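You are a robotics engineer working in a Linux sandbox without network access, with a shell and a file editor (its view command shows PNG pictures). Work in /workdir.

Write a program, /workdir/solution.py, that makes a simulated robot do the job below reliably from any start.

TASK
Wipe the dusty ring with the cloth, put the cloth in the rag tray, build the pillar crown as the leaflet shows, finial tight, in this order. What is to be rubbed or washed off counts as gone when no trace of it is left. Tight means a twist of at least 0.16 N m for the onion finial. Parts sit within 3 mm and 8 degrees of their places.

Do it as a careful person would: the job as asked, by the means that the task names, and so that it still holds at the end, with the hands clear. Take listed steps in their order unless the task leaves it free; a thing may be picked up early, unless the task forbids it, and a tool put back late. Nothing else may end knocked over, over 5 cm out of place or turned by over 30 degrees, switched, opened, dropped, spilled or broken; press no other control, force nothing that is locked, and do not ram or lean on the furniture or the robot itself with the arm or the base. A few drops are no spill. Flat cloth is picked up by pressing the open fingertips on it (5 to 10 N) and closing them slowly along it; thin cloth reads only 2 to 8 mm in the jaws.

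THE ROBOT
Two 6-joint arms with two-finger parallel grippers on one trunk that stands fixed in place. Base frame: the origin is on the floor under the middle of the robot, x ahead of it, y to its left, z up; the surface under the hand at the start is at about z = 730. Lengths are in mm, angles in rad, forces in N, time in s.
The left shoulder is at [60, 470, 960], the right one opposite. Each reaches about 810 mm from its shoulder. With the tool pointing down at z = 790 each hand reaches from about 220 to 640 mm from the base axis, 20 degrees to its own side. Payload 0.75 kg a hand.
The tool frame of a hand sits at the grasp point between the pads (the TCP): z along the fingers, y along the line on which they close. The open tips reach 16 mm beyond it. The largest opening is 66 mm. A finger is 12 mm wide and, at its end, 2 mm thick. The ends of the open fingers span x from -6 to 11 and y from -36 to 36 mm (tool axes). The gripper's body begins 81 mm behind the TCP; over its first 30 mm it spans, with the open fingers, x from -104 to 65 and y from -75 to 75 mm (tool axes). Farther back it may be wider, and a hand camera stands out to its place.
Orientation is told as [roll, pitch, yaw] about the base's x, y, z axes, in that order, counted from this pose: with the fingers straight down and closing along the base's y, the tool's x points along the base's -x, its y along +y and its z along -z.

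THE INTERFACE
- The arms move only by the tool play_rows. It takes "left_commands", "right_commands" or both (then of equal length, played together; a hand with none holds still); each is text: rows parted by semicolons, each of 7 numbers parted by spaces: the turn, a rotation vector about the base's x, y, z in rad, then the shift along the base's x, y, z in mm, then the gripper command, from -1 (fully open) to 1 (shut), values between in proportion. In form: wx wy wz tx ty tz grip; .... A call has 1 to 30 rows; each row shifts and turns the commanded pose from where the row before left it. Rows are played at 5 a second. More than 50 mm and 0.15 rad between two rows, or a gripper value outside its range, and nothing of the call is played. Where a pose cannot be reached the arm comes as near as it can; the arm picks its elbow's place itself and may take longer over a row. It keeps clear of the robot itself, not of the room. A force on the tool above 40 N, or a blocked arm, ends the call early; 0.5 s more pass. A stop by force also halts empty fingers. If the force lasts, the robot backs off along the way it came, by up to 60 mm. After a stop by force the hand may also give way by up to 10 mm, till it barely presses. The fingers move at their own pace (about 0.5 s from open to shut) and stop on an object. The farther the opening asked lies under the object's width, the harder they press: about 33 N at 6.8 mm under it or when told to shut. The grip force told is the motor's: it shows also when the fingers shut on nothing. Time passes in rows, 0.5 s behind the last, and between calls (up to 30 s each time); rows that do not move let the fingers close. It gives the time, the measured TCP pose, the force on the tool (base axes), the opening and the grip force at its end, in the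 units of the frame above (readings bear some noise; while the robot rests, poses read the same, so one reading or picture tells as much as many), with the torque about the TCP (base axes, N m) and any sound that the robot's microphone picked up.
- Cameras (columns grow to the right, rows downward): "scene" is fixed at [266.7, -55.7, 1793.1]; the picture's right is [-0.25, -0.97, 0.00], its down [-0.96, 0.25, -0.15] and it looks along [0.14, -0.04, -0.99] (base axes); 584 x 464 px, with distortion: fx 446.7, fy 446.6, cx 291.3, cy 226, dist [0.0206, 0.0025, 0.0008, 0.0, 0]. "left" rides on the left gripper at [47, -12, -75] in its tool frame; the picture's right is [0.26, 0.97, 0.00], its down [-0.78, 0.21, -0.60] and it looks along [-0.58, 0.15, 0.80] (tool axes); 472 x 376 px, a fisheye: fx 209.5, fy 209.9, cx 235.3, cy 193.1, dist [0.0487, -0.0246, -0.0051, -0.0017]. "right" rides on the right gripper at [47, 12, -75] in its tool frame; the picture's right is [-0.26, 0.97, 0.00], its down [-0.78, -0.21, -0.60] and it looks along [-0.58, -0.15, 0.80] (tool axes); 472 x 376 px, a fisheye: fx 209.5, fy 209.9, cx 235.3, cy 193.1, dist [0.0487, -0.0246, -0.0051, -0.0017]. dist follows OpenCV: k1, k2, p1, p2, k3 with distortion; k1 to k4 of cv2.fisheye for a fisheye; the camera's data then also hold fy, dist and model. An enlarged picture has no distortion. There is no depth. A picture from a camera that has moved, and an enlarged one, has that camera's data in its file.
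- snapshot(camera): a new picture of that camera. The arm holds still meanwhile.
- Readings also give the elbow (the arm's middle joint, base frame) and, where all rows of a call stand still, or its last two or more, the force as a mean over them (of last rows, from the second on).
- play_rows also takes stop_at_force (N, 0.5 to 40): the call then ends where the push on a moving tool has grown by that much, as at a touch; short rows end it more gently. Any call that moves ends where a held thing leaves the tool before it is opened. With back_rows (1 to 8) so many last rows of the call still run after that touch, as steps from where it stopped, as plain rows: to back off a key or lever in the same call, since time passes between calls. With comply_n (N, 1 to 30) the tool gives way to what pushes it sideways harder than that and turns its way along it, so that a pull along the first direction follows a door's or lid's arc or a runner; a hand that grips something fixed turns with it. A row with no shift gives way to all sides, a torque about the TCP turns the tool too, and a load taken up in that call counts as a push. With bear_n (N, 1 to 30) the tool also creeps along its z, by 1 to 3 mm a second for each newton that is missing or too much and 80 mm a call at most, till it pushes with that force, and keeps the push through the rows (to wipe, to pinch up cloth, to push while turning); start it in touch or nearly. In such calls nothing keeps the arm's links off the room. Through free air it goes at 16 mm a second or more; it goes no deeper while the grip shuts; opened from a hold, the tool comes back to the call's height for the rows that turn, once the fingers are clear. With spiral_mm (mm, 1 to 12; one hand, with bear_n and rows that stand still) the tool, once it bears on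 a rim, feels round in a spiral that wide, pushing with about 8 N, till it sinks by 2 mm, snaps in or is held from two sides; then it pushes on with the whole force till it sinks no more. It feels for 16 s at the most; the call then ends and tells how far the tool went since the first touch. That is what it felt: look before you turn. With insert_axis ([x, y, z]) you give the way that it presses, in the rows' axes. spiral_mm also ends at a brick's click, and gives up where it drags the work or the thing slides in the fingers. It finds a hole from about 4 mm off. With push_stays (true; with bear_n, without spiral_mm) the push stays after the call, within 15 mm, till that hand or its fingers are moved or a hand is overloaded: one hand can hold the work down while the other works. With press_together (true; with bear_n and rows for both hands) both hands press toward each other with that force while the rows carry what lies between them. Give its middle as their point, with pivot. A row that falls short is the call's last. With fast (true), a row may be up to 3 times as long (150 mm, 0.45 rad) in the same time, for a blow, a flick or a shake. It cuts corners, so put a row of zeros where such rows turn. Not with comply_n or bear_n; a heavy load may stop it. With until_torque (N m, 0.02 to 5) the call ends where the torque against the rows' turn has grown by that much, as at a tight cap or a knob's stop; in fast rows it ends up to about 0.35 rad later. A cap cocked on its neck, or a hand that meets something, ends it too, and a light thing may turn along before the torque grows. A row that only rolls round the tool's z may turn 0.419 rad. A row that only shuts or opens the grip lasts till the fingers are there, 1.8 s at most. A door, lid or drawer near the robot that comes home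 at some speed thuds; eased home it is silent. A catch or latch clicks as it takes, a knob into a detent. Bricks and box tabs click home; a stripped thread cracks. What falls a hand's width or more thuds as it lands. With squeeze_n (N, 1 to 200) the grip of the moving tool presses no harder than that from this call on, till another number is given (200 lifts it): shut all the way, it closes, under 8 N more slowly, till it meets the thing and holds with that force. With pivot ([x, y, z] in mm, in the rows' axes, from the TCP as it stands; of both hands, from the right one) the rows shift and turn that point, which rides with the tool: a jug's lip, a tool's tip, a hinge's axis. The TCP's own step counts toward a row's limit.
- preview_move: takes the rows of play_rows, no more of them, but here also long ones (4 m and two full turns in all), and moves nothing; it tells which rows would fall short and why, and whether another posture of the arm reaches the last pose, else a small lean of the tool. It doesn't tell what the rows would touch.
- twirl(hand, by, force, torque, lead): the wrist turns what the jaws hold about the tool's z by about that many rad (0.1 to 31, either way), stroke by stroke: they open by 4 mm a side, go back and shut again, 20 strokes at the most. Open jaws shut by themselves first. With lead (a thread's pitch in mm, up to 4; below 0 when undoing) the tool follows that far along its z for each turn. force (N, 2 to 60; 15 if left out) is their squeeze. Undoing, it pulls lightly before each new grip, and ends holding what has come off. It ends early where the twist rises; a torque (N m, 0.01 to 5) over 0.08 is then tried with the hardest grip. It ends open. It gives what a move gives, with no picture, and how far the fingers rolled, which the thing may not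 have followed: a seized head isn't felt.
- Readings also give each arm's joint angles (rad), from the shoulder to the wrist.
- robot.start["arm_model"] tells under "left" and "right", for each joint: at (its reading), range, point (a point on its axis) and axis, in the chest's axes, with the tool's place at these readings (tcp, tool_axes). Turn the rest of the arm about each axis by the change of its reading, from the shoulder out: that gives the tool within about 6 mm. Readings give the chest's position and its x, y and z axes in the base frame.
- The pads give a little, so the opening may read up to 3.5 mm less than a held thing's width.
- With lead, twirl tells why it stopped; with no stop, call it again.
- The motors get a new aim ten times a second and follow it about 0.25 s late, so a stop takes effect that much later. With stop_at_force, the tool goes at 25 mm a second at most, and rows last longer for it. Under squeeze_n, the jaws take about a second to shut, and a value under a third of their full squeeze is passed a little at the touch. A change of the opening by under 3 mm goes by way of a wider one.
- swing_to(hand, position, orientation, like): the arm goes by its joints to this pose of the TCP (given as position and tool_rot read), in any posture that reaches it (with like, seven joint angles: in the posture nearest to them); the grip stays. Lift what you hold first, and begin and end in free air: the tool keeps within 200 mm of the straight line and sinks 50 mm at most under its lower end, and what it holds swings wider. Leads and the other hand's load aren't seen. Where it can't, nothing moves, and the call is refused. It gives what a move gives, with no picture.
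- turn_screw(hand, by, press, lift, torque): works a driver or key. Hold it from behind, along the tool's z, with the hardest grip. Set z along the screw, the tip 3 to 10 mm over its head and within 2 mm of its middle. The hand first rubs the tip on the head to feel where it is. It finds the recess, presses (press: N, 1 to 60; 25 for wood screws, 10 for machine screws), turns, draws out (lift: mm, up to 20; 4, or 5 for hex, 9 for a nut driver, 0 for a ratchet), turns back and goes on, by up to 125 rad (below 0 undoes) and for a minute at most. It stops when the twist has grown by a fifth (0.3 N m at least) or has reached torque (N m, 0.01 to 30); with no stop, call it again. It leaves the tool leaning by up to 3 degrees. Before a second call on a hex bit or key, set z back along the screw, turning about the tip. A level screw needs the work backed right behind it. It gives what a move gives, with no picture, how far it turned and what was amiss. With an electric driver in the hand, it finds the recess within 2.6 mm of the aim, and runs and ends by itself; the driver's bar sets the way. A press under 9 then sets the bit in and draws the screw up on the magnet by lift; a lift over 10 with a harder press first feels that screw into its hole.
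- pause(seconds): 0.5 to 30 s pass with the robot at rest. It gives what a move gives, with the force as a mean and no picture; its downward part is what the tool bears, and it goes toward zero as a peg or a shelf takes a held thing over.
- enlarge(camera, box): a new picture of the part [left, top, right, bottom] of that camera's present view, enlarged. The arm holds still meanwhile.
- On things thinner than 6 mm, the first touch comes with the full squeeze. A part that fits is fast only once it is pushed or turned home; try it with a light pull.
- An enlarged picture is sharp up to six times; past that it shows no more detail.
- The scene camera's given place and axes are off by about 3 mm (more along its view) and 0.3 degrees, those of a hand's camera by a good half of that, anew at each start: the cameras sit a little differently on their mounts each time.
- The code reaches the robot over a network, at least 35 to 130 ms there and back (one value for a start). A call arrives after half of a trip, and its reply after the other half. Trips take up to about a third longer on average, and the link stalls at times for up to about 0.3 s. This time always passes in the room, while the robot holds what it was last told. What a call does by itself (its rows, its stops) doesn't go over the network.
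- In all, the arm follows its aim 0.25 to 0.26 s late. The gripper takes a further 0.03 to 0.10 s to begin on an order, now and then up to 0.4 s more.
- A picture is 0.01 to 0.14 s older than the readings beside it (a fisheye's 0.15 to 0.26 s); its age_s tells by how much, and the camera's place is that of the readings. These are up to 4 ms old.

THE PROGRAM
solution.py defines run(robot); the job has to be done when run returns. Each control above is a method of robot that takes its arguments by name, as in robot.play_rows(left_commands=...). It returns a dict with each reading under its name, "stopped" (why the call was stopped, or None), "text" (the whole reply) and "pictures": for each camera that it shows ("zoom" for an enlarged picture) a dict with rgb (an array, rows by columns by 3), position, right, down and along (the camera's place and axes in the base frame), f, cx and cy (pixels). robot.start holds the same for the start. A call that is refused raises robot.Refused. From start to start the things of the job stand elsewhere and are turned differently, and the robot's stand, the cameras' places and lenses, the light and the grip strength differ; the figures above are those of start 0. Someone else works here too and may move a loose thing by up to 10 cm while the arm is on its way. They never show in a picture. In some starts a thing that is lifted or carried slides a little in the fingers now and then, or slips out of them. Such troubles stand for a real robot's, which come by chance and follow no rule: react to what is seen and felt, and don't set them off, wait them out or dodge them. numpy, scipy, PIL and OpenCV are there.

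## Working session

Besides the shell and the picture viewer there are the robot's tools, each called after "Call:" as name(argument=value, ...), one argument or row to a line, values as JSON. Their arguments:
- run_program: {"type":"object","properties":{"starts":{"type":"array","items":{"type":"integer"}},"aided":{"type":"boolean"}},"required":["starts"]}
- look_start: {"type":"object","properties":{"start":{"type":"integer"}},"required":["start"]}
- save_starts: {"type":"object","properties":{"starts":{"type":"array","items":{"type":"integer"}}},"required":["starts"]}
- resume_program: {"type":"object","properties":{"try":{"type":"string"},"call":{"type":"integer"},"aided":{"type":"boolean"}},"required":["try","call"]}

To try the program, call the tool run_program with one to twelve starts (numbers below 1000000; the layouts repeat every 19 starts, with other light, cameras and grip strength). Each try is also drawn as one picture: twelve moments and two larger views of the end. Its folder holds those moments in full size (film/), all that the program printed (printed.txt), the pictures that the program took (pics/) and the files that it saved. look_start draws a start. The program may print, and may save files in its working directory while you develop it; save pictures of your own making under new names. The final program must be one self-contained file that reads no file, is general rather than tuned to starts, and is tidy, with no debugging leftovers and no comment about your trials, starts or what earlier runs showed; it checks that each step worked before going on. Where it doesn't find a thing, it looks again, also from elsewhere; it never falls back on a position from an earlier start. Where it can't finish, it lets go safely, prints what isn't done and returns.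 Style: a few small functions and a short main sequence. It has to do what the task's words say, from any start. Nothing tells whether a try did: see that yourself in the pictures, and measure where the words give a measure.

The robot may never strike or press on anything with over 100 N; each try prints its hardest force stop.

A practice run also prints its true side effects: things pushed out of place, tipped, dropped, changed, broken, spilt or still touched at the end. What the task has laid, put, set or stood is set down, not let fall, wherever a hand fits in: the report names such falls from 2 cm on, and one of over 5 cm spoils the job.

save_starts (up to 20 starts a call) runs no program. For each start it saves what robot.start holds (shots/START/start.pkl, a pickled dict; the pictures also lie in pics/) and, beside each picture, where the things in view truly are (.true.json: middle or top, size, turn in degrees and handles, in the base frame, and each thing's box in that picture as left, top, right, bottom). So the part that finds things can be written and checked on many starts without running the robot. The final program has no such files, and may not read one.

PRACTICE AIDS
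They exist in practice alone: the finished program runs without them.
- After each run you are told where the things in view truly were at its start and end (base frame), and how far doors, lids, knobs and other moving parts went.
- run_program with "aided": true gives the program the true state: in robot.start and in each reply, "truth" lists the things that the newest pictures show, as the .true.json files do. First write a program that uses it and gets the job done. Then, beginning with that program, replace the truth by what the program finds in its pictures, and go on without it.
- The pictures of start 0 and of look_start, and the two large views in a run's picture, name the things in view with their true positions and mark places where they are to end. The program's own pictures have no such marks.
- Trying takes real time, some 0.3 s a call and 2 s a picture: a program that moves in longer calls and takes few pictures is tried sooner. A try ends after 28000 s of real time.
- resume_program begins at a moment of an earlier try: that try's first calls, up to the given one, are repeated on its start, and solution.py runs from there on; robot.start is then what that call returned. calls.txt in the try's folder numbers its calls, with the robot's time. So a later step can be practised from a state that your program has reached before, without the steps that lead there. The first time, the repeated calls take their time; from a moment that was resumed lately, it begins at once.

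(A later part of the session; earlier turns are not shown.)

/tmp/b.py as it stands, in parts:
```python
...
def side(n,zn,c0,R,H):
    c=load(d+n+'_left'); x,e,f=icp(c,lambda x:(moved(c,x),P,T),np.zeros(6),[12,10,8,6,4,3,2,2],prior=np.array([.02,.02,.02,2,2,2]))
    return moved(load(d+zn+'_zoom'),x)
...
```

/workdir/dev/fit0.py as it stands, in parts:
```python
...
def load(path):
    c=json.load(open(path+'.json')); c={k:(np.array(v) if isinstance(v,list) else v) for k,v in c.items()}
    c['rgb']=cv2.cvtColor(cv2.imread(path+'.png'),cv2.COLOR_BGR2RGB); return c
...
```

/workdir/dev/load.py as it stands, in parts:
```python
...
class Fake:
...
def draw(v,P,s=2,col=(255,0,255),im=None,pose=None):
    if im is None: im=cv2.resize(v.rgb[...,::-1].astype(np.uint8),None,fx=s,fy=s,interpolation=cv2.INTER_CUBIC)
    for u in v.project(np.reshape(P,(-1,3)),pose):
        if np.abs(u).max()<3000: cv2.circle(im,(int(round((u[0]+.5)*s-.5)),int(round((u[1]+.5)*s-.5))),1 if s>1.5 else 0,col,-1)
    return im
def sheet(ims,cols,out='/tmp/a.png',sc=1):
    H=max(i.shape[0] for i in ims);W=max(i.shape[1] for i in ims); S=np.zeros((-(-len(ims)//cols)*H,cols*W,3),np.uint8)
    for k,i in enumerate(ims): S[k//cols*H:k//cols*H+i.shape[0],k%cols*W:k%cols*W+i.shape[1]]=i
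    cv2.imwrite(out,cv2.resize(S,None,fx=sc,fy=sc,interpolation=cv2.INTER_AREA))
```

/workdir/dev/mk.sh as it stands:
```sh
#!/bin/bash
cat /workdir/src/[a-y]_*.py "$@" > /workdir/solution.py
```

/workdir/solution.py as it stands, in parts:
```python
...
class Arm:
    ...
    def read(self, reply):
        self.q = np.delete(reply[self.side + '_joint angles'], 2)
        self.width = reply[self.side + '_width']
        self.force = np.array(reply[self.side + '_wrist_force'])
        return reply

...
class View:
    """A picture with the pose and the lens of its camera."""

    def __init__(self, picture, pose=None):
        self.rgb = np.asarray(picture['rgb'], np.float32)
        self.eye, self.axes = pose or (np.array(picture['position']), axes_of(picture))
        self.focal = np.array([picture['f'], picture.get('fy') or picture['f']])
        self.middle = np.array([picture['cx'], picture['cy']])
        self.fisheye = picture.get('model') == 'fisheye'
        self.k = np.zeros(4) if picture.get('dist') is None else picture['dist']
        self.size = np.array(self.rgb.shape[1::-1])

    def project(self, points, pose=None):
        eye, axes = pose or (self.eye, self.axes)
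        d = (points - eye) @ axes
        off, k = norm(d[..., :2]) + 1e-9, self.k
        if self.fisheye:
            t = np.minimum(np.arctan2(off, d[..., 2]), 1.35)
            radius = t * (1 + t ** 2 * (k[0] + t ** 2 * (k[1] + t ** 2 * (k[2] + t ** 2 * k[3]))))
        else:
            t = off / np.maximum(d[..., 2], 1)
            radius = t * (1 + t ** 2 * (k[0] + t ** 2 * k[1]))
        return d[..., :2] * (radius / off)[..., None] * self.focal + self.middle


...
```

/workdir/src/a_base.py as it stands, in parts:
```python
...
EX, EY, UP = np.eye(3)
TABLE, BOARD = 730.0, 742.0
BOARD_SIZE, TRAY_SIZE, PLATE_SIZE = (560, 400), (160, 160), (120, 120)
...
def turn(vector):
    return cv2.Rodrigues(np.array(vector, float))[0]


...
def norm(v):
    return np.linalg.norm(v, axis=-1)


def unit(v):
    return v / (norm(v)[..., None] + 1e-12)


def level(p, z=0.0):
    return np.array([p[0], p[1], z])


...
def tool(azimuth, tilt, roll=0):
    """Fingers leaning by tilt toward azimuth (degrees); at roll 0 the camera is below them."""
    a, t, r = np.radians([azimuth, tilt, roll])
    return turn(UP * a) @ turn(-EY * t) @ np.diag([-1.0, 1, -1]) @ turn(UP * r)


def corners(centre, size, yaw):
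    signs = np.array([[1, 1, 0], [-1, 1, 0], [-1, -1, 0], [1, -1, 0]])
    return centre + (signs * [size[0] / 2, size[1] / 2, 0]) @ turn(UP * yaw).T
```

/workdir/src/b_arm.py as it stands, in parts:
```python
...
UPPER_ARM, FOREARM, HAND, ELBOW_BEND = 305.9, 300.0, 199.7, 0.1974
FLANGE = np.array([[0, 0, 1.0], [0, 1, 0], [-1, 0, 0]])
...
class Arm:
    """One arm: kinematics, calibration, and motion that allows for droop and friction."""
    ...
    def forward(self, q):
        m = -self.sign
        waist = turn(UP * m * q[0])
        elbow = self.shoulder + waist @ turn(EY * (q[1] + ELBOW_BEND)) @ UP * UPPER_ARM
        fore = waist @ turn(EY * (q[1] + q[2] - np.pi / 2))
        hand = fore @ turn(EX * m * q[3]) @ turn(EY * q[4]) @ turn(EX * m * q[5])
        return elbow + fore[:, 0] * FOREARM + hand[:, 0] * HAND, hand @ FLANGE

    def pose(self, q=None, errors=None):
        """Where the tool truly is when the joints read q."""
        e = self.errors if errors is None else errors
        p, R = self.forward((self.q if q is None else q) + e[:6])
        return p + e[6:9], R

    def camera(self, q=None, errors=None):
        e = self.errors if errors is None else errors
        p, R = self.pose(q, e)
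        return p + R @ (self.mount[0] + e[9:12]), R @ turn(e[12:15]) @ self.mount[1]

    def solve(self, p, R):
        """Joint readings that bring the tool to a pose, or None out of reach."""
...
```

Call:
run_program(
  starts=[95,96,97,98,100,101,102,104,105,109,110,111],
  aided=true,
)

```text
start 95: the program ran to its end; ended at 63 s after 28 calls; force stops 0; side effects: none; picture: runs/017_start95/film.png
truly, at the start (base frame, mm): cloth middle [552.0, -411.0, 741.0]; dusty ring middle [403.0, 56.0, 754.0], turned -9.0 degrees; rag tray top [383.0, -180.0, 746.0], turned -90.0 degrees; pillar plate middle [568.0, 40.0, 816.0], turned -23.0 degrees; brass band middle [362.0, -63.0, 750.0], turned -113.0 degrees; ribbed globe middle [467.0, 287.0, 764.0], turned -10.0 degrees; brass band middle [330.0, 9.0, 750.0], turned 115.0 degrees; bright ring middle [565.0, 178.0, 754.0], turned 52.0 degrees; onion finial middle [582.0, -251.0, 775.0], turned 90.0 degrees; green job board middle [463.0, 10.0, 736.0], turned -90.0 degrees; rag tray middle [383.0, -180.0, 754.0], turned -90.0 degrees
truly, at the end (base frame, mm): cloth middle [552.0, -411.0, 741.0]; dusty ring middle [403.0, 56.0, 754.0], turned -9.0 degrees; rag tray top [383.0, -180.0, 746.0], turned -90.0 degrees; pillar plate middle [568.0, 40.0, 816.0], turned -23.0 degrees; brass band middle [362.0, -63.0, 750.0], turned -113.0 degrees; ribbed globe middle [467.0, 287.0, 764.0], turned -10.0 degrees; brass band middle [330.0, 9.0, 750.0], turned 115.0 degrees; bright ring middle [565.0, 178.0, 754.0], turned 52.0 degrees; onion finial middle [582.0, -251.0, 775.0], turned 90.0 degrees
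[2.9 1.3 3.7] [-0.1  0.  -0.4]

start 96: the program ran to its end; ended at 63 s after 28 calls; force stops 0; side effects: none; picture: runs/017_start96/film.png
truly, at the start (base frame, mm): cloth middle [552.0, -311.0, 741.0]; dusty ring middle [464.0, 176.0, 754.0], turned 95.0 degrees; rag tray top [378.0, 15.0, 746.0], turned -4.0 degrees; pillar plate middle [551.0, 28.0, 816.0], turned 97.0 degrees; brass band middle [560.0, 327.0, 750.0], turned 74.0 degrees; ribbed globe middle [500.0, 256.0, 764.0], turned -20.0 degrees; brass band middle [632.0, 139.0, 750.0], turned -1.0 degrees; bright ring middle [477.0, 368.0, 754.0], turned 162.0 degrees; onion finial middle [590.0, -121.0, 775.0], turned 128.0 degrees; green job board middle [463.0, 109.0, 736.0], turned -90.0 degrees; rag tray middle [378.0, 15.0, 754.0], turned -4.0 degrees
truly, at the end (base frame, mm): cloth middle [552.0, -311.0, 741.0]; dusty ring middle [464.0, 176.0, 754.0], turned 95.0 degrees; rag tray top [378.0, 15.0, 746.0], turned -4.0 degrees; pillar plate middle [551.0, 28.0, 816.0], turned 97.0 degrees; brass band middle [560.0, 327.0, 750.0], turned 74.0 degrees; ribbed globe middle [500.0, 256.0, 764.0], turned -20.0 degrees; brass band middle [632.0, 139.0, 750.0], turned -1.0 degrees; bright ring middle [477.0, 368.0, 754.0], turned 162.0 degrees; onion finial middle [590.0, -121.0, 775.0], turned 128.0 degrees
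[2.7 3.  3.2] [-0.   0.2  0.1]

start 97: the program ran to its end; ended at 63 s after 28 calls; force stops 0; side effects: none; picture: runs/017_start97/film.png
truly, at the start (base frame, mm): cloth middle [502.0, -261.0, 741.0]; dusty ring middle [395.0, 283.0, 754.0], turned 12.0 degrees; rag tray top [333.0, -30.0, 746.0], turned -90.0 degrees; pillar plate middle [525.0, 112.0, 816.0], turned 100.0 degrees; brass band middle [383.0, 99.0, 750.0], turned 84.0 degrees; ribbed globe middle [345.0, 380.0, 764.0], turned 91.0 degrees; brass band middle [484.0, 214.0, 750.0], turned -87.0 degrees; bright ring middle [448.0, 449.0, 751.0], turned 141.0 degrees; onion finial middle [481.0, -30.0, 775.0], turned 111.0 degrees; rag tray middle [333.0, -30.0, 754.0], turned -90.0 degrees; green job board middle [413.0, 160.0, 736.0], turned -90.0 degrees
truly, at the end (base frame, mm): cloth middle [502.0, -261.0, 741.0]; dusty ring middle [395.0, 283.0, 754.0], turned 12.0 degrees; rag tray top [333.0, -30.0, 746.0], turned -90.0 degrees; pillar plate middle [525.0, 112.0, 816.0], turned 100.0 degrees; brass band middle [383.0, 99.0, 750.0], turned 84.0 degrees; ribbed globe middle [345.0, 380.0, 764.0], turned 91.0 degrees; brass band middle [484.0, 214.0, 750.0], turned -87.0 degrees; bright ring middle [448.0, 449.0, 751.0], turned 141.0 degrees; onion finial middle [481.0, -30.0, 775.0], turned 111.0 degrees
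[1.6 1.4 3.5] [-0.1 -0.2  0.1]

start 98: the program ran to its end; ended at 62 s after 28 calls; force stops 0; side effects: none; picture: runs/017_start98/film.png
truly, at the start (base frame, mm): cloth middle [552.0, -411.0, 741.0]; dusty ring middle [417.0, -51.0, 754.0], turned -76.0 degrees; rag tray top [383.0, -180.0, 746.0], turned -90.0 degrees; pillar plate middle [598.0, -131.0, 816.0], turned 94.0 degrees; brass band middle [313.0, 121.0, 750.0], turned 9.0 degrees; ribbed globe middle [578.0, 172.0, 764.0], turned -170.0 degrees; brass band middle [446.0, 130.0, 750.0], turned 90.0 degrees; bright ring middle [625.0, 90.0, 754.0], turned 78.0 degrees; onion finial middle [532.0, -245.0, 775.0], turned -16.0 degrees; green job board middle [463.0, 10.0, 736.0], turned -90.0 degrees; rag tray middle [383.0, -180.0, 754.0], turned -90.0 degrees
truly, at the end (base frame, mm): cloth middle [552.0, -411.0, 741.0]; dusty ring middle [417.0, -51.0, 754.0], turned -76.0 degrees; rag tray top [383.0, -180.0, 746.0], turned -90.0 degrees; pillar plate middle [598.0, -131.0, 816.0], turned 94.0 degrees; brass band middle [313.0, 121.0, 750.0], turned 9.0 degrees; ribbed globe middle [578.0, 172.0, 764.0], turned -170.0 degrees; brass band middle [446.0, 130.0, 750.0], turned 90.0 degrees; bright ring middle [625.0, 90.0, 754.0], turned 78.0 degrees; onion finial middle [532.0, -245.0, 775.0], turned -16.0 degrees
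[2.2 2.1 2.1] [-0.1  0.1 -0.2]

start 100: the program ran to its end; ended at 65 s after 28 calls; force stops 0; side effects: none; picture: runs/017_start100/film.png
truly, at the start (base frame, mm): cloth middle [552.0, -311.0, 741.0]; dusty ring middle [558.0, 65.0, 754.0], turned -15.0 degrees; rag tray top [451.0, -90.0, 746.0], turned -81.0 degrees; pillar plate middle [574.0, 216.0, 816.0], turned -95.0 degrees; brass band middle [303.0, 80.0, 750.0], turned -56.0 degrees; ribbed globe middle [404.0, 175.0, 764.0], turned -178.0 degrees; brass band middle [545.0, 338.0, 750.0], turned 72.0 degrees; bright ring middle [332.0, 272.0, 754.0], turned 61.0 degrees; onion finial middle [608.0, -55.0, 775.0], turned -97.0 degrees; rag tray middle [451.0, -90.0, 754.0], turned -81.0 degrees; green job board middle [457.0, 84.0, 736.0], turned -90.0 degrees
truly, at the end (base frame, mm): cloth middle [552.0, -311.0, 741.0]; dusty ring middle [558.0, 65.0, 754.0], turned -15.0 degrees; rag tray top [451.0, -90.0, 746.0], turned -81.0 degrees; pillar plate middle [574.0, 216.0, 816.0], turned -95.0 degrees; brass band middle [303.0, 80.0, 750.0], turned -56.0 degrees; ribbed globe middle [404.0, 175.0, 764.0], turned -178.0 degrees; brass band middle [545.0, 338.0, 750.0], turned 72.0 degrees; bright ring middle [332.0, 272.0, 754.0], turned 61.0 degrees; onion finial middle [608.0, -55.0, 775.0], turned -97.0 degrees
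[2.4 2.8 3.4] [-0.2 -0.1 -0.6]

start 101: the program ran to its end; ended at 62 s after 28 calls; force stops 0; side effects: none; picture: runs/017_start101/film.png
truly, at the start (base frame, mm): cloth middle [552.0, -311.0, 741.0]; dusty ring middle [462.0, 187.0, 754.0], turned -167.0 degrees; rag tray top [376.0, -89.0, 746.0], turned -90.0 degrees; pillar plate middle [570.0, 52.0, 816.0], turned -36.0 degrees; brass band middle [323.0, 294.0, 750.0], turned -84.0 degrees; ribbed globe middle [611.0, 271.0, 764.0], turned 51.0 degrees; brass band middle [559.0, 190.0, 750.0], turned -160.0 degrees; bright ring middle [371.0, 48.0, 754.0], turned 78.0 degrees; onion finial middle [588.0, -121.0, 775.0], turned -70.0 degrees; rag tray middle [376.0, -89.0, 754.0], turned -90.0 degrees; green job board middle [457.0, 101.0, 736.0], turned -90.0 degrees
truly, at the end (base frame, mm): cloth middle [552.0, -311.0, 741.0]; dusty ring middle [462.0, 187.0, 754.0], turned -167.0 degrees; rag tray top [376.0, -89.0, 746.0], turned -90.0 degrees; pillar plate middle [570.0, 52.0, 816.0], turned -36.0 degrees; brass band middle [323.0, 294.0, 750.0], turned -84.0 degrees; ribbed globe middle [611.0, 271.0, 764.0], turned 51.0 degrees; brass band middle [559.0, 190.0, 750.0], turned -160.0 degrees; bright ring middle [371.0, 48.0, 754.0], turned 78.0 degrees; onion finial middle [588.0, -121.0, 775.0], turned -70.0 degrees
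[2.5 2.  2.3] [-0.1  0.2 -0.1]

start 102: the program ran to its end; ended at 62 s after 28 calls; force stops 0; side effects: none; picture: runs/017_start102/film.png
truly, at the start (base frame, mm): cloth middle [552.0, -411.0, 741.0]; dusty ring middle [436.0, 12.0, 754.0], turned 29.0 degrees; rag tray top [383.0, -180.0, 746.0], turned -90.0 degrees; pillar plate middle [554.0, -110.0, 816.0], turned -98.0 degrees; brass band middle [348.0, 161.0, 750.0], turned 152.0 degrees; ribbed globe middle [611.0, 95.0, 764.0], turned -55.0 degrees; brass band middle [457.0, 119.0, 750.0], turned 143.0 degrees; bright ring middle [546.0, 224.0, 754.0], turned -122.0 degrees; onion finial middle [349.0, -46.0, 775.0], turned 5.0 degrees; rag tray middle [383.0, -180.0, 754.0], turned -90.0 degrees; green job board middle [463.0, 10.0, 736.0], turned -90.0 degrees
truly, at the end (base frame, mm): cloth middle [552.0, -411.0, 741.0]; dusty ring middle [436.0, 12.0, 754.0], turned 29.0 degrees; rag tray top [383.0, -180.0, 746.0], turned -90.0 degrees; pillar plate middle [554.0, -110.0, 816.0], turned -98.0 degrees; brass band middle [348.0, 161.0, 750.0], turned 152.0 degrees; ribbed globe middle [611.0, 95.0, 764.0], turned -55.0 degrees; brass band middle [457.0, 119.0, 750.0], turned 143.0 degrees; bright ring middle [546.0, 224.0, 754.0], turned -122.0 degrees; onion finial middle [349.0, -46.0, 775.0], turned 5.0 degrees
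[1.2 2.4 2.5] [-0.3 -0.1 -0.2]

start 104: the program ran to its end; ended at 63 s after 28 calls; force stops 0; side effects: none; picture: runs/017_start104/film.png
truly, at the start (base frame, mm): cloth middle [552.0, -411.0, 741.0]; dusty ring middle [363.0, 237.0, 754.0], turned 70.0 degrees; rag tray top [366.0, -118.0, 746.0], turned -180.0 degrees; pillar plate middle [569.0, -79.0, 816.0], turned -114.0 degrees; brass band middle [642.0, 217.0, 750.0], turned -159.0 degrees; ribbed globe middle [488.0, 274.0, 764.0], turned -179.0 degrees; brass band middle [532.0, 65.0, 750.0], turned 177.0 degrees; bright ring middle [378.0, 107.0, 754.0], turned -24.0 degrees; onion finial middle [520.0, -221.0, 775.0], turned 159.0 degrees; rag tray middle [366.0, -118.0, 754.0], turned -180.0 degrees; green job board middle [457.0, 16.0, 736.0], turned -91.0 degrees
truly, at the end (base frame, mm): cloth middle [552.0, -411.0, 741.0]; dusty ring middle [363.0, 237.0, 754.0], turned 70.0 degrees; rag tray top [366.0, -118.0, 746.0], turned -180.0 degrees; pillar plate middle [569.0, -79.0, 816.0], turned -114.0 degrees; brass band middle [642.0, 217.0, 750.0], turned -159.0 degrees; ribbed globe middle [488.0, 274.0, 764.0], turned -179.0 degrees; brass band middle [532.0, 65.0, 750.0], turned 177.0 degrees; bright ring middle [378.0, 107.0, 754.0], turned -24.0 degrees; onion finial middle [520.0, -221.0, 775.0], turned 159.0 degrees
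[1.3 2.9 1.5] [-0.1  0.1  0. ]

start 105: the program ran to its end; ended at 61 s after 28 calls; force stops 0; side effects: none; picture: runs/017_start105/film.png
truly, at the start (base frame, mm): cloth middle [502.0, -411.0, 741.0]; dusty ring middle [285.0, 28.0, 754.0], turned -132.0 degrees; rag tray top [333.0, -180.0, 746.0], turned -90.0 degrees; pillar plate middle [546.0, -89.0, 816.0], turned 102.0 degrees; brass band middle [571.0, 100.0, 750.0], turned 55.0 degrees; ribbed globe middle [381.0, -12.0, 764.0], turned -132.0 degrees; brass band middle [430.0, 282.0, 750.0], turned 115.0 degrees; bright ring middle [384.0, 177.0, 754.0], turned -91.0 degrees; onion finial middle [539.0, -227.0, 775.0], turned -54.0 degrees; green job board middle [413.0, 10.0, 736.0], turned -90.0 degrees; rag tray middle [333.0, -180.0, 754.0], turned -90.0 degrees
truly, at the end (base frame, mm): cloth middle [502.0, -411.0, 741.0]; dusty ring middle [285.0, 28.0, 754.0], turned -132.0 degrees; rag tray top [333.0, -180.0, 746.0], turned -90.0 degrees; pillar plate middle [546.0, -89.0, 816.0], turned 102.0 degrees; brass band middle [571.0, 100.0, 750.0], turned 55.0 degrees; ribbed globe middle [381.0, -12.0, 764.0], turned -132.0 degrees; brass band middle [430.0, 282.0, 750.0], turned 115.0 degrees; bright ring middle [384.0, 177.0, 754.0], turned -91.0 degrees; onion finial middle [539.0, -227.0, 775.0], turned -54.0 degrees
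[1.9 3.2 2.9] [ 0.1 -0.2  0.5]

start 109: the program ran to its end; ended at 65 s after 28 calls; force stops 0; side effects: none; picture: runs/017_start109/film.png
truly, at the start (base frame, mm): cloth middle [502.0, -261.0, 741.0]; dusty ring middle [470.0, 262.0, 754.0], turned 160.0 degrees; rag tray top [333.0, -30.0, 746.0], turned -90.0 degrees; pillar plate middle [473.0, 144.0, 816.0], turned 83.0 degrees; brass band middle [333.0, 110.0, 750.0], turned -20.0 degrees; ribbed globe middle [447.0, 425.0, 764.0], turned 32.0 degrees; brass band middle [342.0, 305.0, 750.0], turned -70.0 degrees; bright ring middle [549.0, 397.0, 754.0], turned 154.0 degrees; onion finial middle [592.0, 229.0, 775.0], turned -90.0 degrees; rag tray middle [333.0, -30.0, 754.0], turned -90.0 degrees; green job board middle [413.0, 160.0, 736.0], turned -90.0 degrees
truly, at the end (base frame, mm): cloth middle [502.0, -261.0, 741.0]; dusty ring middle [470.0, 262.0, 754.0], turned 160.0 degrees; rag tray top [333.0, -30.0, 746.0], turned -90.0 degrees; pillar plate middle [473.0, 144.0, 816.0], turned 83.0 degrees; brass band middle [333.0, 110.0, 750.0], turned -20.0 degrees; ribbed globe middle [447.0, 425.0, 764.0], turned 32.0 degrees; brass band middle [342.0, 305.0, 750.0], turned -70.0 degrees; bright ring middle [549.0, 397.0, 754.0], turned 154.0 degrees; onion finial middle [592.0, 229.0, 775.0], turned -90.0 degrees
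[1.3 2.7 3.1] [ 0.1  0.1 -0.3]

start 110: the program ran to its end; ended at 64 s after 28 calls; force stops 0; side effects: none; picture: runs/017_start110/film.png
truly, at the start (base frame, mm): cloth middle [552.0, -311.0, 741.0]; dusty ring middle [392.0, 95.0, 754.0], turned 81.0 degrees; rag tray top [383.0, -80.0, 746.0], turned -90.0 degrees; pillar plate middle [580.0, 73.0, 816.0], turned -154.0 degrees; brass band middle [300.0, 145.0, 750.0], turned 117.0 degrees; ribbed globe middle [576.0, 292.0, 764.0], turned -103.0 degrees; brass band middle [477.0, 200.0, 750.0], turned -23.0 degrees; bright ring middle [339.0, 273.0, 754.0], turned 116.0 degrees; onion finial middle [597.0, -187.0, 771.0], turned -48.0 degrees; rag tray middle [383.0, -80.0, 754.0], turned -90.0 degrees; green job board middle [463.0, 110.0, 736.0], turned -90.0 degrees
truly, at the end (base frame, mm): cloth middle [552.0, -311.0, 741.0]; dusty ring middle [392.0, 95.0, 754.0], turned 81.0 degrees; rag tray top [383.0, -80.0, 746.0], turned -90.0 degrees; pillar plate middle [580.0, 73.0, 816.0], turned -154.0 degrees; brass band middle [300.0, 145.0, 750.0], turned 117.0 degrees; ribbed globe middle [576.0, 292.0, 764.0], turned -103.0 degrees; brass band middle [477.0, 200.0, 750.0], turned -23.0 degrees; bright ring middle [339.0, 273.0, 754.0], turned 116.0 degrees; onion finial middle [597.0, -187.0, 771.0], turned -48.0 degrees
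[2.9 1.2 3.3] [-0.2 -0.1 -0.3]

start 111: the program ran to its end; ended at 62 s after 28 calls; force stops 0; side effects: none; picture: runs/017_start111/film.png
truly, at the start (base frame, mm): cloth middle [552.0, -411.0, 741.0]; dusty ring middle [318.0, 177.0, 754.0], turned 170.0 degrees; rag tray top [383.0, -180.0, 746.0], turned -90.0 degrees; pillar plate middle [553.0, -20.0, 816.0], turned -90.0 degrees; brass band middle [524.0, 147.0, 750.0], turned -19.0 degrees; ribbed globe middle [526.0, 220.0, 764.0], turned 87.0 degrees; brass band middle [399.0, 170.0, 750.0], turned -153.0 degrees; bright ring middle [436.0, -33.0, 754.0], turned 77.0 degrees; onion finial middle [542.0, -133.0, 775.0], turned -77.0 degrees; rag tray middle [383.0, -180.0, 754.0], turned -90.0 degrees; green job board middle [463.0, 10.0, 736.0], turned -90.0 degrees
truly, at the end (base frame, mm): cloth middle [552.0, -411.0, 741.0]; dusty ring middle [318.0, 177.0, 754.0], turned 170.0 degrees; rag tray top [383.0, -180.0, 746.0], turned -90.0 degrees; pillar plate middle [553.0, -20.0, 816.0], turned -90.0 degrees; brass band middle [524.0, 147.0, 750.0], turned -19.0 degrees; ribbed globe middle [526.0, 220.0, 764.0], turned 87.0 degrees; brass band middle [399.0, 170.0, 750.0], turned -153.0 degrees; bright ring middle [436.0, -33.0, 754.0], turned 77.0 degrees; onion finial middle [542.0, -133.0, 775.0], turned -77.0 degrees
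[1.2 1.3 2.2] [-0.1  0.2 -0.4]
```

```bash
cd /workdir
cat > /tmp/t.py <<'E'
exec(open('/workdir/dev/load.py').read())
ims=[]
for s in (97,110):
    rec=pickle.load(open(f'runs/017_start{s}/rec.pkl','rb'))
    print([(z['rgb'].shape,z['f'],z.keys()) for z in rec['zoom']][:2])
    ims+=[z['rgb'][...,::-1] for z in rec['zoom'][1:]]
sheet(ims,2)
E
python3 /tmp/t.py
```

```text
[((462, 584, 3), 767.3, dict_keys(['position', 'right', 'down', 'along', 'f', 'cx', 'cy', 'age_s', 'rgb'])), ((462, 584, 3), 1119.1, dict_keys(['position', 'right', 'down', 'along', 'f', 'cx', 'cy', 'age_s', 'rgb']))]
[((462, 584, 3), 743.2, dict_keys(['position', 'right', 'down', 'along', 'f', 'cx', 'cy', 'age_s', 'rgb'])), ((462, 584, 3), 1032.8, dict_keys(['position', 'right', 'down', 'along', 'f', 'cx', 'cy', 'age_s', 'rgb']))]
```

View /tmp/a.png

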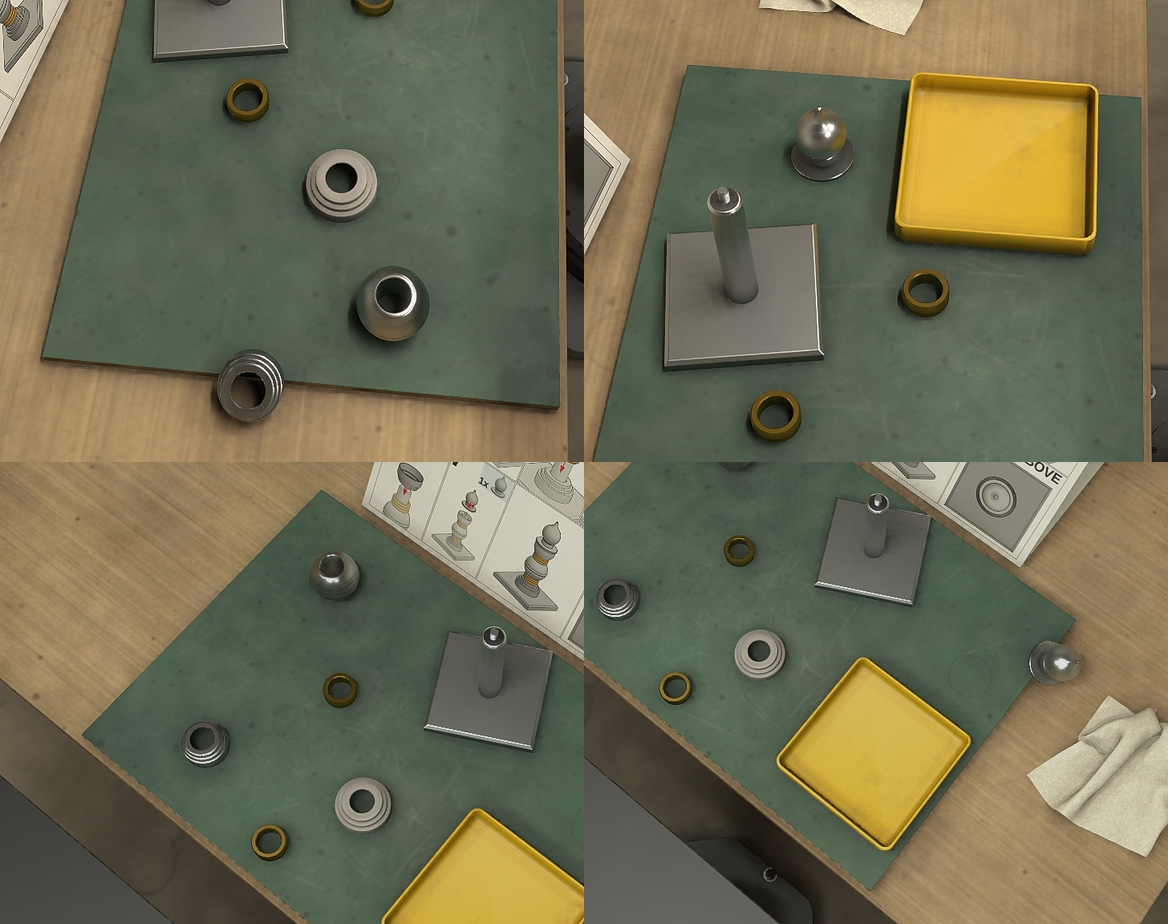

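```bash
cd /workdir; cat > src/c_view.py <<'E'
# ---------------------------------------------------------------- pictures

def axes_of(picture):
    return np.array([picture['right'], picture['down'], picture['along']]).T


def sample(image, u):
    """Image values at pixel positions u[..., 2]."""
    flat = u.reshape(-1, 2).T[::-1]
    layers = image.reshape(*image.shape[:2], -1).transpose(2, 0, 1)
    return np.stack([map_coordinates(a, flat, order=1, mode='nearest') for a in layers], -1).reshape(*u.shape[:-1], -1)


class View:
    """A picture with the pose and the lens of its camera."""

    def __init__(self, picture, pose=None):
        self.rgb = np.asarray(picture['rgb'], np.float32)
        self.eye, self.axes = pose or (np.array(picture['position']), axes_of(picture))
        self.focal = np.array([picture['f'], picture.get('fy') or picture['f']])
        self.middle = np.array([picture['cx'], picture['cy']])
        self.fisheye = picture.get('model') == 'fisheye'
        self.k = np.zeros(4) if picture.get('dist') is None else picture['dist']
        self.size = np.array(self.rgb.shape[1::-1])
        self.smooth = cv2.GaussianBlur(self.rgb, (0, 0), 0.8)
        self.green = (self.smooth[..., 1] - self.smooth[..., 0]) / (self.smooth.sum(2) + 40)
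        self.clear = np.zeros(self.rgb.shape[:2], np.uint8)
        self.clear[3:-3, 3:-3] = 1
        if self.fisheye:
            rows, columns = np.indices(self.clear.shape)
            self.clear[np.hypot(columns - self.middle[0], rows - self.middle[1]) > 1.07 * self.focal[0]] = 0

    def project(self, points, pose=None):
        eye, axes = pose or (self.eye, self.axes)
        d = (points - eye) @ axes
        off, k = norm(d[..., :2]) + 1e-9, self.k
        if self.fisheye:
            t = np.minimum(np.arctan2(off, d[..., 2]), 1.35)
            radius = t * (1 + t ** 2 * (k[0] + t ** 2 * (k[1] + t ** 2 * (k[2] + t ** 2 * k[3]))))
        else:
            t = off / np.maximum(d[..., 2], 1)
            radius = t * (1 + t ** 2 * (k[0] + t ** 2 * k[1]))
        return d[..., :2] * (radius / off)[..., None] * self.focal + self.middle

    def shows(self, u):
        at = np.clip(np.rint(u), 0, self.size - 1).astype(int)
        return self.clear[at[..., 1], at[..., 0]] > 0

    def hide(self, points):
        """Leave out what a convex body through these points covers."""
        cv2.fillConvexPoly(self.clear, cv2.convexHull(np.rint(self.project(points)).astype(np.int32)), 0)

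    def board_edges(self, lines):
        """Strength of the step from wood to green along search lines."""
        colour, green = sample(self.smooth, lines), sample(self.green, lines)[..., 0]
        tint = colour[..., 1] - colour[..., 0]
        woody = (green < -0.015) & (colour[..., 2] > 0.42 * colour[..., 0])
        near = np.ones((1, 9), np.uint8)
        both = cv2.dilate(np.uint8(woody), near) & cv2.dilate(np.uint8(green > 0.015), near)
        return np.maximum(tint[:, 2:] - tint[:, :-2], 0) * both[:, 1:-1] / 6

    def any_edges(self, lines):
        """Strength of any change of colour along search lines."""
        colour = np.sqrt(sample(self.smooth, lines) + 4)
        return norm(colour[:, 2:] - colour[:, :-2]) / 0.5


def match(views, outline, pixels, spread, reaches, edges=View.any_edges):
    """Fit parameters, expected at zero within spread, so that model curves lie on the pictures' edges.

    outline(x, view) gives points and tangents; pixels(x, view, points) projects them.
    Returns the parameters and the share of the visible points that lie on an edge.
    """
    spread = np.array(spread, float)
    x = np.zeros(len(spread))
    for reach in reaches:
        found = [nearest_edges(view, *outline(x, view), pixels, x, spread, reach, edges) for view in views]
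        J, gap, weight = (np.concatenate(part) for part in zip(*found))
        step = np.zeros(len(x))
        for scale in (reach / 1.5, reach / 3, reach / 5, reach / 5):
            w = weight / (1 + ((gap - J @ step) / max(scale, 0.4)) ** 2) / max(scale, 1) ** 2
            step = np.linalg.solve(J.T * w @ J + np.eye(len(x)), J.T * w @ gap - x / spread)
        x = x + step * spread
    return x, weight @ (np.abs(gap - J @ step) < 1) / (len(gap) + 10)


def nearest_edges(view, points, tangents, pixels, x, spread, reach, edges):
    """For each visible point: how it moves with x, the way to the best edge across it, and a weight."""
    u = pixels(x, view, points)
    seen = view.shows(u)
    points, tangents, u = points[seen], tangents[seen], u[seen]
    if not len(u):
        return np.zeros((0, len(x))), np.zeros(0), np.zeros(0)
    across = unit(pixels(x, view, points + 0.1 * tangents) - u)[:, ::-1] * [1, -1]
    offsets = np.arange(-reach - 1, reach + 1.1, 0.5)
    lines = u[:, None] + offsets[:, None] * across[:, None]
    offsets, strength = offsets[1:-1], edges(view, lines) * view.shows(lines[:, 1:-1])
    before, here, after = strength[:, :-2], strength[:, 1:-1], strength[:, 2:]
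    peaks = np.sqrt(here) * (here >= before) * (here > after) * np.exp(-0.7 * (offsets[1:-1] / reach) ** 2)
    best = np.arange(len(u)), peaks.argmax(1)
    fine = (after - before)[best] / (4 * (2 * here - before - after)[best] + 1e-6)
    J = [((pixels(x + d, view, points) - u) * across).sum(1) * 100 for d in np.diag(spread) / 100]
    return np.array(J).T, offsets[1:-1][best[1]] + np.clip(fine, -0.3, 0.3), np.minimum(here[best], 1) * (peaks[best] > 0)


def polygon(points, count):
    """Points and tangents along the sides of a closed polygon."""
    sides = np.roll(points, -1, 0) - points
    along = points[:, None] + np.linspace(0.04, 0.96, count)[:, None] * sides[:, None]
    return along.reshape(-1, 3), np.repeat(unit(sides), count, 0)


E
cat > src/e_survey.py <<'E'
# ---------------------------------------------------------------- calibration

def calibrate(arm, shots, board):
    """Find the arm's joint offsets and camera seat from (joint readings, view) pairs that show the board."""
    readings = {view: q for q, view in shots}
    spread = np.r_[[0.04] * 6, [6.0] * 3, [1.5] * 3, [0.003] * 3]
    arm.errors, share = match(list(readings), lambda x, view: polygon(board, 40),
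                              lambda x, view, points: view.project(points, arm.camera(readings[view], x)),
                              spread, [40, 30, 20, 10, 5, 3, 2], View.board_edges)
    return share


E
cat > /tmp/t.py <<'E'
exec(open('/workdir/dev/load.py').read())
import time
for s in (95, 96, 97, 98, 100, 101, 102, 104, 105, 109, 110, 111):
    rec=pickle.load(open(f'runs/017_start{s}/rec.pkl','rb')); rb=Fake(0); rb.start=rec['start']
    B=[t for t in rec['start']['truth'] if 'board' in t['name']][0]
    K=corners(level(B['centre'],BOARD),BOARD_SIZE,np.radians(B['yaw'])); ims=[]
    for side in('left','right'):
        A=Arm(rb,side); t=time.time(); shots=[(q,View(c)) for sd,q,c in rec['cal'] if sd==side]
        sh=calibrate(A,shots,K); e=A.errors.copy()
        # leave one out
        p=np.array([520,80.*A.sign,800]); qs=[A.solve(p,tool(-40*A.sign+d,t_)) for d,t_ in((0,10),(50,48),(-50,48))]; P=np.array([A.pose(q)[0] for q in qs]); d=[]
        ims+=[draw(v,polygon(K,40)[0],1,pose=A.camera(q)) for q,v in shots]
        for k in range(5):
            calibrate(A,shots[:k]+shots[k+1:],K); d.append(norm(np.array([A.pose(q)[0] for q in qs])-P).max())
        print(s,side[0],'%.2f'%sh,np.degrees(e[:6]).round(1),e[6:12].round(1),np.degrees(e[12:]).round(1),'loo',np.round(d,1))
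    if s==95: sheet(ims,5,sc=.6)
E
python3 /tmp/t.py
```

```text
95 l 0.60 [-1.8  0.8 -0.8  5.5  1.8  0.7] [ 2.9  4.9  7.3 -3.1 -1.  -0.7] [0.1 0.  0. ] loo [0.9 1.8 1.6 0.9 1.8]
95 r 0.69 [ 0.4  0.4 -0.1 -2.1  0.6  6. ] [ 2.   1.9  2.7  0.1  1.9 -1.2] [-0.2 -0.1  0. ] loo [2.  0.5 1.4 1.5 1.4]
96 l 0.69 [ 1.   0.  -0.4 -2.5 -3.1 -2.1] [-13.7   2.1   0.6  -2.9   0.1   0.7] [ 0.1 -0.1  0. ] loo [2.3 0.5 0.8 1.7 0.2]
96 r 0.69 [-1.5  0.6 -0.4  3.3 -2.5 -3.5] [-13.8  -0.7   4.7   0.9   0.9  -1.1] [-0.2 -0.1 -0. ] loo [0.6 1.  1.8 0.5 0.5]
97 l 0.60 [-0.1  0.5 -0.  -0.3  0.8  2.6] [ 2.5 -0.9  4.2  1.1 -0.4 -5.1] [-0.1 -0.1 -0. ] loo [3.8 2.  1.6 2.6 2.5]
97 r 0.71 [ 0.9  0.4 -0.5 -3.2 -1.6 -3.2] [-8.2  1.5  0.6 -0.5 -0.  -1.5] [-0.1  0.  -0. ] loo [0.4 0.2 0.5 0.8 0.6]
98 l 0.59 [ 0.5  0.2  0.1 -1.8 -1.1 -2.3] [-2.9 -1.9  1.5  3.1  1.3 -3.5] [-0.1 -0.2 -0. ] loo [3.2 0.8 1.2 0.9 1.1]
98 r 0.66 [-0.8 -0.6  0.5  3.6 -1.   1. ] [ 0.2 -4.  -0.1 -0.5 -0.2 -1.5] [-0.   0.1  0. ] loo [2.7 1.9 3.2 3.  2.1]
100 l 0.65 [ 0.4  0.1 -0.7 -2.5 -2.1 -0.7] [-14.6  -2.6  -2.1   0.7  -0.3  -1.6] [-0.1 -0.1  0. ] loo [0.4 1.5 1.6 1.2 0.5]
100 r 0.70 [-0.7 -0.5 -0.1  2.7  0.3 -1.3] [-0.7 -2.9 -0.9 -1.1  0.9 -2.1] [-0.2 -0.1 -0. ] loo [1.8 2.1 0.2 0.5 0.9]
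101 l 0.58 [ 0.6 -0.3  0.2 -3.3 -0.7  1.7] [-6.6 -3.2 -1.5 -0.4 -0.9 -1.3] [-0.2 -0.1  0. ] loo [0.8 2.3 1.5 2.  0.5]
101 r 0.67 [ 0.6  1.1 -0.6 -2.1 -1.  -2.7] [-3.6 -1.   4.5 -0.5  0.4  0.9] [ 0.  -0.1 -0. ] loo [1.5 0.9 0.9 0.8 0.3]
102 l 0.68 [ 0.2  0.3 -0.1 -0.5 -2.4  2.6] [-8.4  0.1  4.5  1.  -0.5 -3.4] [-0.1 -0.  -0. ] loo [1.1 2.4 2.1 1.7 2.4]
102 r 0.71 [-0.6  0.2 -0.4  1.9  0.3 -3.4] [-2.  -2.   2.7  1.8  1.2 -2.8] [-0.1 -0.1 -0. ] loo [1.5 1.5 0.6 1.  0.2]
104 l 0.63 [ 0.4  0.6 -1.  -0.1 -0.1  2.4] [-2.8  2.7  1.   0.3 -0.3 -2.1] [-0.3 -0.1 -0. ] loo [1.4 2.1 2.2 1.  0.5]
104 r 0.64 [ 1.3  1.4 -0.6 -4.9 -2.4  5.5] [-9.8  3.7  5.2  0.5  2.5 -4.7] [-0.  -0.2  0. ] loo [3.6 2.2 1.7 1.2 3.2]
105 l 0.59 [ 0.4 -0.  -0.4 -1.3 -0.3 -0.3] [-5.5 -1.  -1.4 -0.5 -0.4 -2.6] [-0.2 -0.2  0. ] loo [1.  0.5 0.2 1.1 1.1]
105 r 0.69 [ 0.9  0.6 -0.7 -2.9  1.4  0.1] [ 1.4  0.6  0.7  1.5 -0.3  0.3] [-0.  -0.1  0. ] loo [0.4 0.3 1.1 0.5 0.8]
109 l 0.57 [-0.7  0.6 -0.1  1.6 -0.   0.3] [-0.  -1.4  4.7  0.3 -1.4 -2.7] [ 0.1 -0.2  0. ] loo [4.  2.  1.8 1.1 1.1]
109 r 0.65 [-1.   0.3 -0.2  2.6  1.1  0.3] [ 2.6 -2.6  4.4 -2.6  0.5  0.5] [-0.2 -0.  -0. ] loo [0.8 0.6 0.5 0.5 0.8]
110 l 0.59 [ 0.7  0.2 -0.  -2.2 -2.2 -0.4] [-7.3 -1.1  1.7  0.3 -0.6 -2.4] [-0.1 -0.1  0. ] loo [1.4 1.8 1.2 0.8 1. ]
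110 r 0.66 [ 0.9 -0.5  0.1 -2.5 -1.2  0.2] [-4.8  0.5 -1.6 -2.8  0.4  0.7] [-0.1 -0.1 -0. ] loo [1.9 0.7 1.4 1.  1. ]
111 l 0.69 [-0.7 -0.6  0.5  2.  -1.2  1.4] [-4.4  0.9  0.5 -0.2 -1.8 -2. ] [-0.3 -0.   0. ] loo [0.9 0.9 1.2 1.2 1.6]
111 r 0.74 [ 0.7 -0.1 -0.1 -1.7 -1.   1.3] [-4.  -0.2 -1.5  1.4  0.9 -1.5] [-0.1 -0.2  0. ] loo [1.5 0.4 2.1 1.6 1.5]
```

```bash
cd /workdir; cat > /tmp/t.py <<'E'
exec(open('/workdir/dev/load.py').read())
def cam(A,q,x):
    m=-A.sign; q=q+x[:6]
    load = 5.7 * np.sin(q[1] + ELBOW_BEND) + 3.9 * np.sin(q[1] + q[2])
    q[1]+=x[18]*(load-6)
    R=A.forward(q)[1]; F=turn(UP*m*q[0])@turn(EY*(q[1]+q[2]-np.pi/2))
    tq=np.cross(R@[-8,0,75],-UP)*.0085
    q[3]+=x[19]*(tq@F[:,0]*m); q[4]+=x[20]*(tq@(F@turn(EX*m*q[3]))[:,1])
    waist = turn(UP * m * q[0]); sh=A.shoulder+x[6:9]+waist@[x[21],x[22],0]
    elbow = sh + waist @ turn(EY * (q[1] + ELBOW_BEND)) @ UP * (UPPER_ARM+x[15])
    fore = waist @ turn(EY * (q[1] + q[2] - np.pi / 2))
    hand = fore @ turn(EX * m * q[3]) @ turn(EY * q[4]) @ turn(EX * m * q[5])
    p,R=elbow + fore[:, 0] * (FOREARM+x[16]) + hand[:, 0] * (HAND+x[17]), hand @ FLANGE
    return p + R @ (A.mount[0] + x[9:12]), R @ turn(x[12:15]) @ A.mount[1]
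base=np.r_[[0.04] * 6, [6.0] * 3, [1.5] * 3, [0.003] * 3]
for name,ex in dict(none=[1e-6]*8,links=[4,4,4]+[1e-6]*5,sag=[1e-6]*3+[.003,.03,.03,1e-6,1e-6],all=[4,4,4,.003,.03,.03,5,5]).items():
  X=[];S=[];E=[]
  for s in (95, 96, 97, 98, 100, 101, 102, 104, 105, 109, 110, 111):
    rec=pickle.load(open(f'runs/017_start{s}/rec.pkl','rb')); rb=Fake(0); rb.start=rec['start']
    B=[t for t in rec['start']['truth'] if 'board' in t['name']][0]
    K=corners(level(B['centre'],BOARD),BOARD_SIZE,np.radians(B['yaw']))
    for side in('left','right'):
        A=Arm(rb,side); rd={View(c):q for sd,q,c in rec['cal'] if sd==side}
        px=lambda x,v,P:v.project(P,cam(A,rd[v],x)); sp=np.r_[base,ex]
        x,sh=match(list(rd),lambda x,v:polygon(K,40),px,sp,[40,30,20,10,5,3,2],View.board_edges)
        f=[nearest_edges(v,*polygon(K,40),px,x,sp,3,View.board_edges) for v in rd]; g=np.concatenate([a[1][a[2]>.5] for a in f])
        X.append(x);S.append(np.median(np.abs(g)));E.append(np.median(g))
  X=np.array(X); X[:,18:21]*=57.3; print(name,np.mean(S).round(3),np.mean(E).round(2),'\n mean',X[:,6:12].mean(0),X[:,15:].mean(0),'\n sd',X[:,6:12].std(0),X[:,15:].std(0))
E
python3 /tmp/t.py
```

```text
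none 0.17 -0.01 
 mean [-4.23 -0.27  1.77 -0.1   0.12 -1.7 ] [-0. -0. -0.  0.  0. -0. -0. -0.] 
 sd [5.17 2.21 2.61 1.53 0.99 1.58] [0. 0. 0. 0. 0. 0. 0. 0.]
links 0.154 -0.0 
 mean [-3.38 -0.55  0.91 -0.23  0.14 -0.31] [-0.75 -1.32 -2.23  0.    0.   -0.   -0.   -0.  ] 
 sd [5.5  2.4  2.14 1.41 0.88 0.26] [1.24 1.68 1.82 0.   0.   0.   0.   0.  ]
sag 0.141 0.01 
 mean [-3.95 -0.56  1.81 -0.32  0.11 -1.13] [ 0.   -0.   -0.    0.02  0.25  0.05 -0.   -0.  ] 
 sd [5.16 2.43 1.83 1.24 1.01 1.22] [0.   0.   0.   0.04 0.28 0.44 0.   0.  ]
all 0.125 0.0 
 mean [-3.49 -0.46  0.54 -0.22  0.16 -0.22] [ 0.36 -0.63 -1.58  0.03  0.18 -0.08  0.2  -0.13] 
 sd [5.36 2.46 1.38 1.21 0.97 0.27] [1.39 1.18 1.94 0.04 0.3  0.47 1.43 0.91]
```

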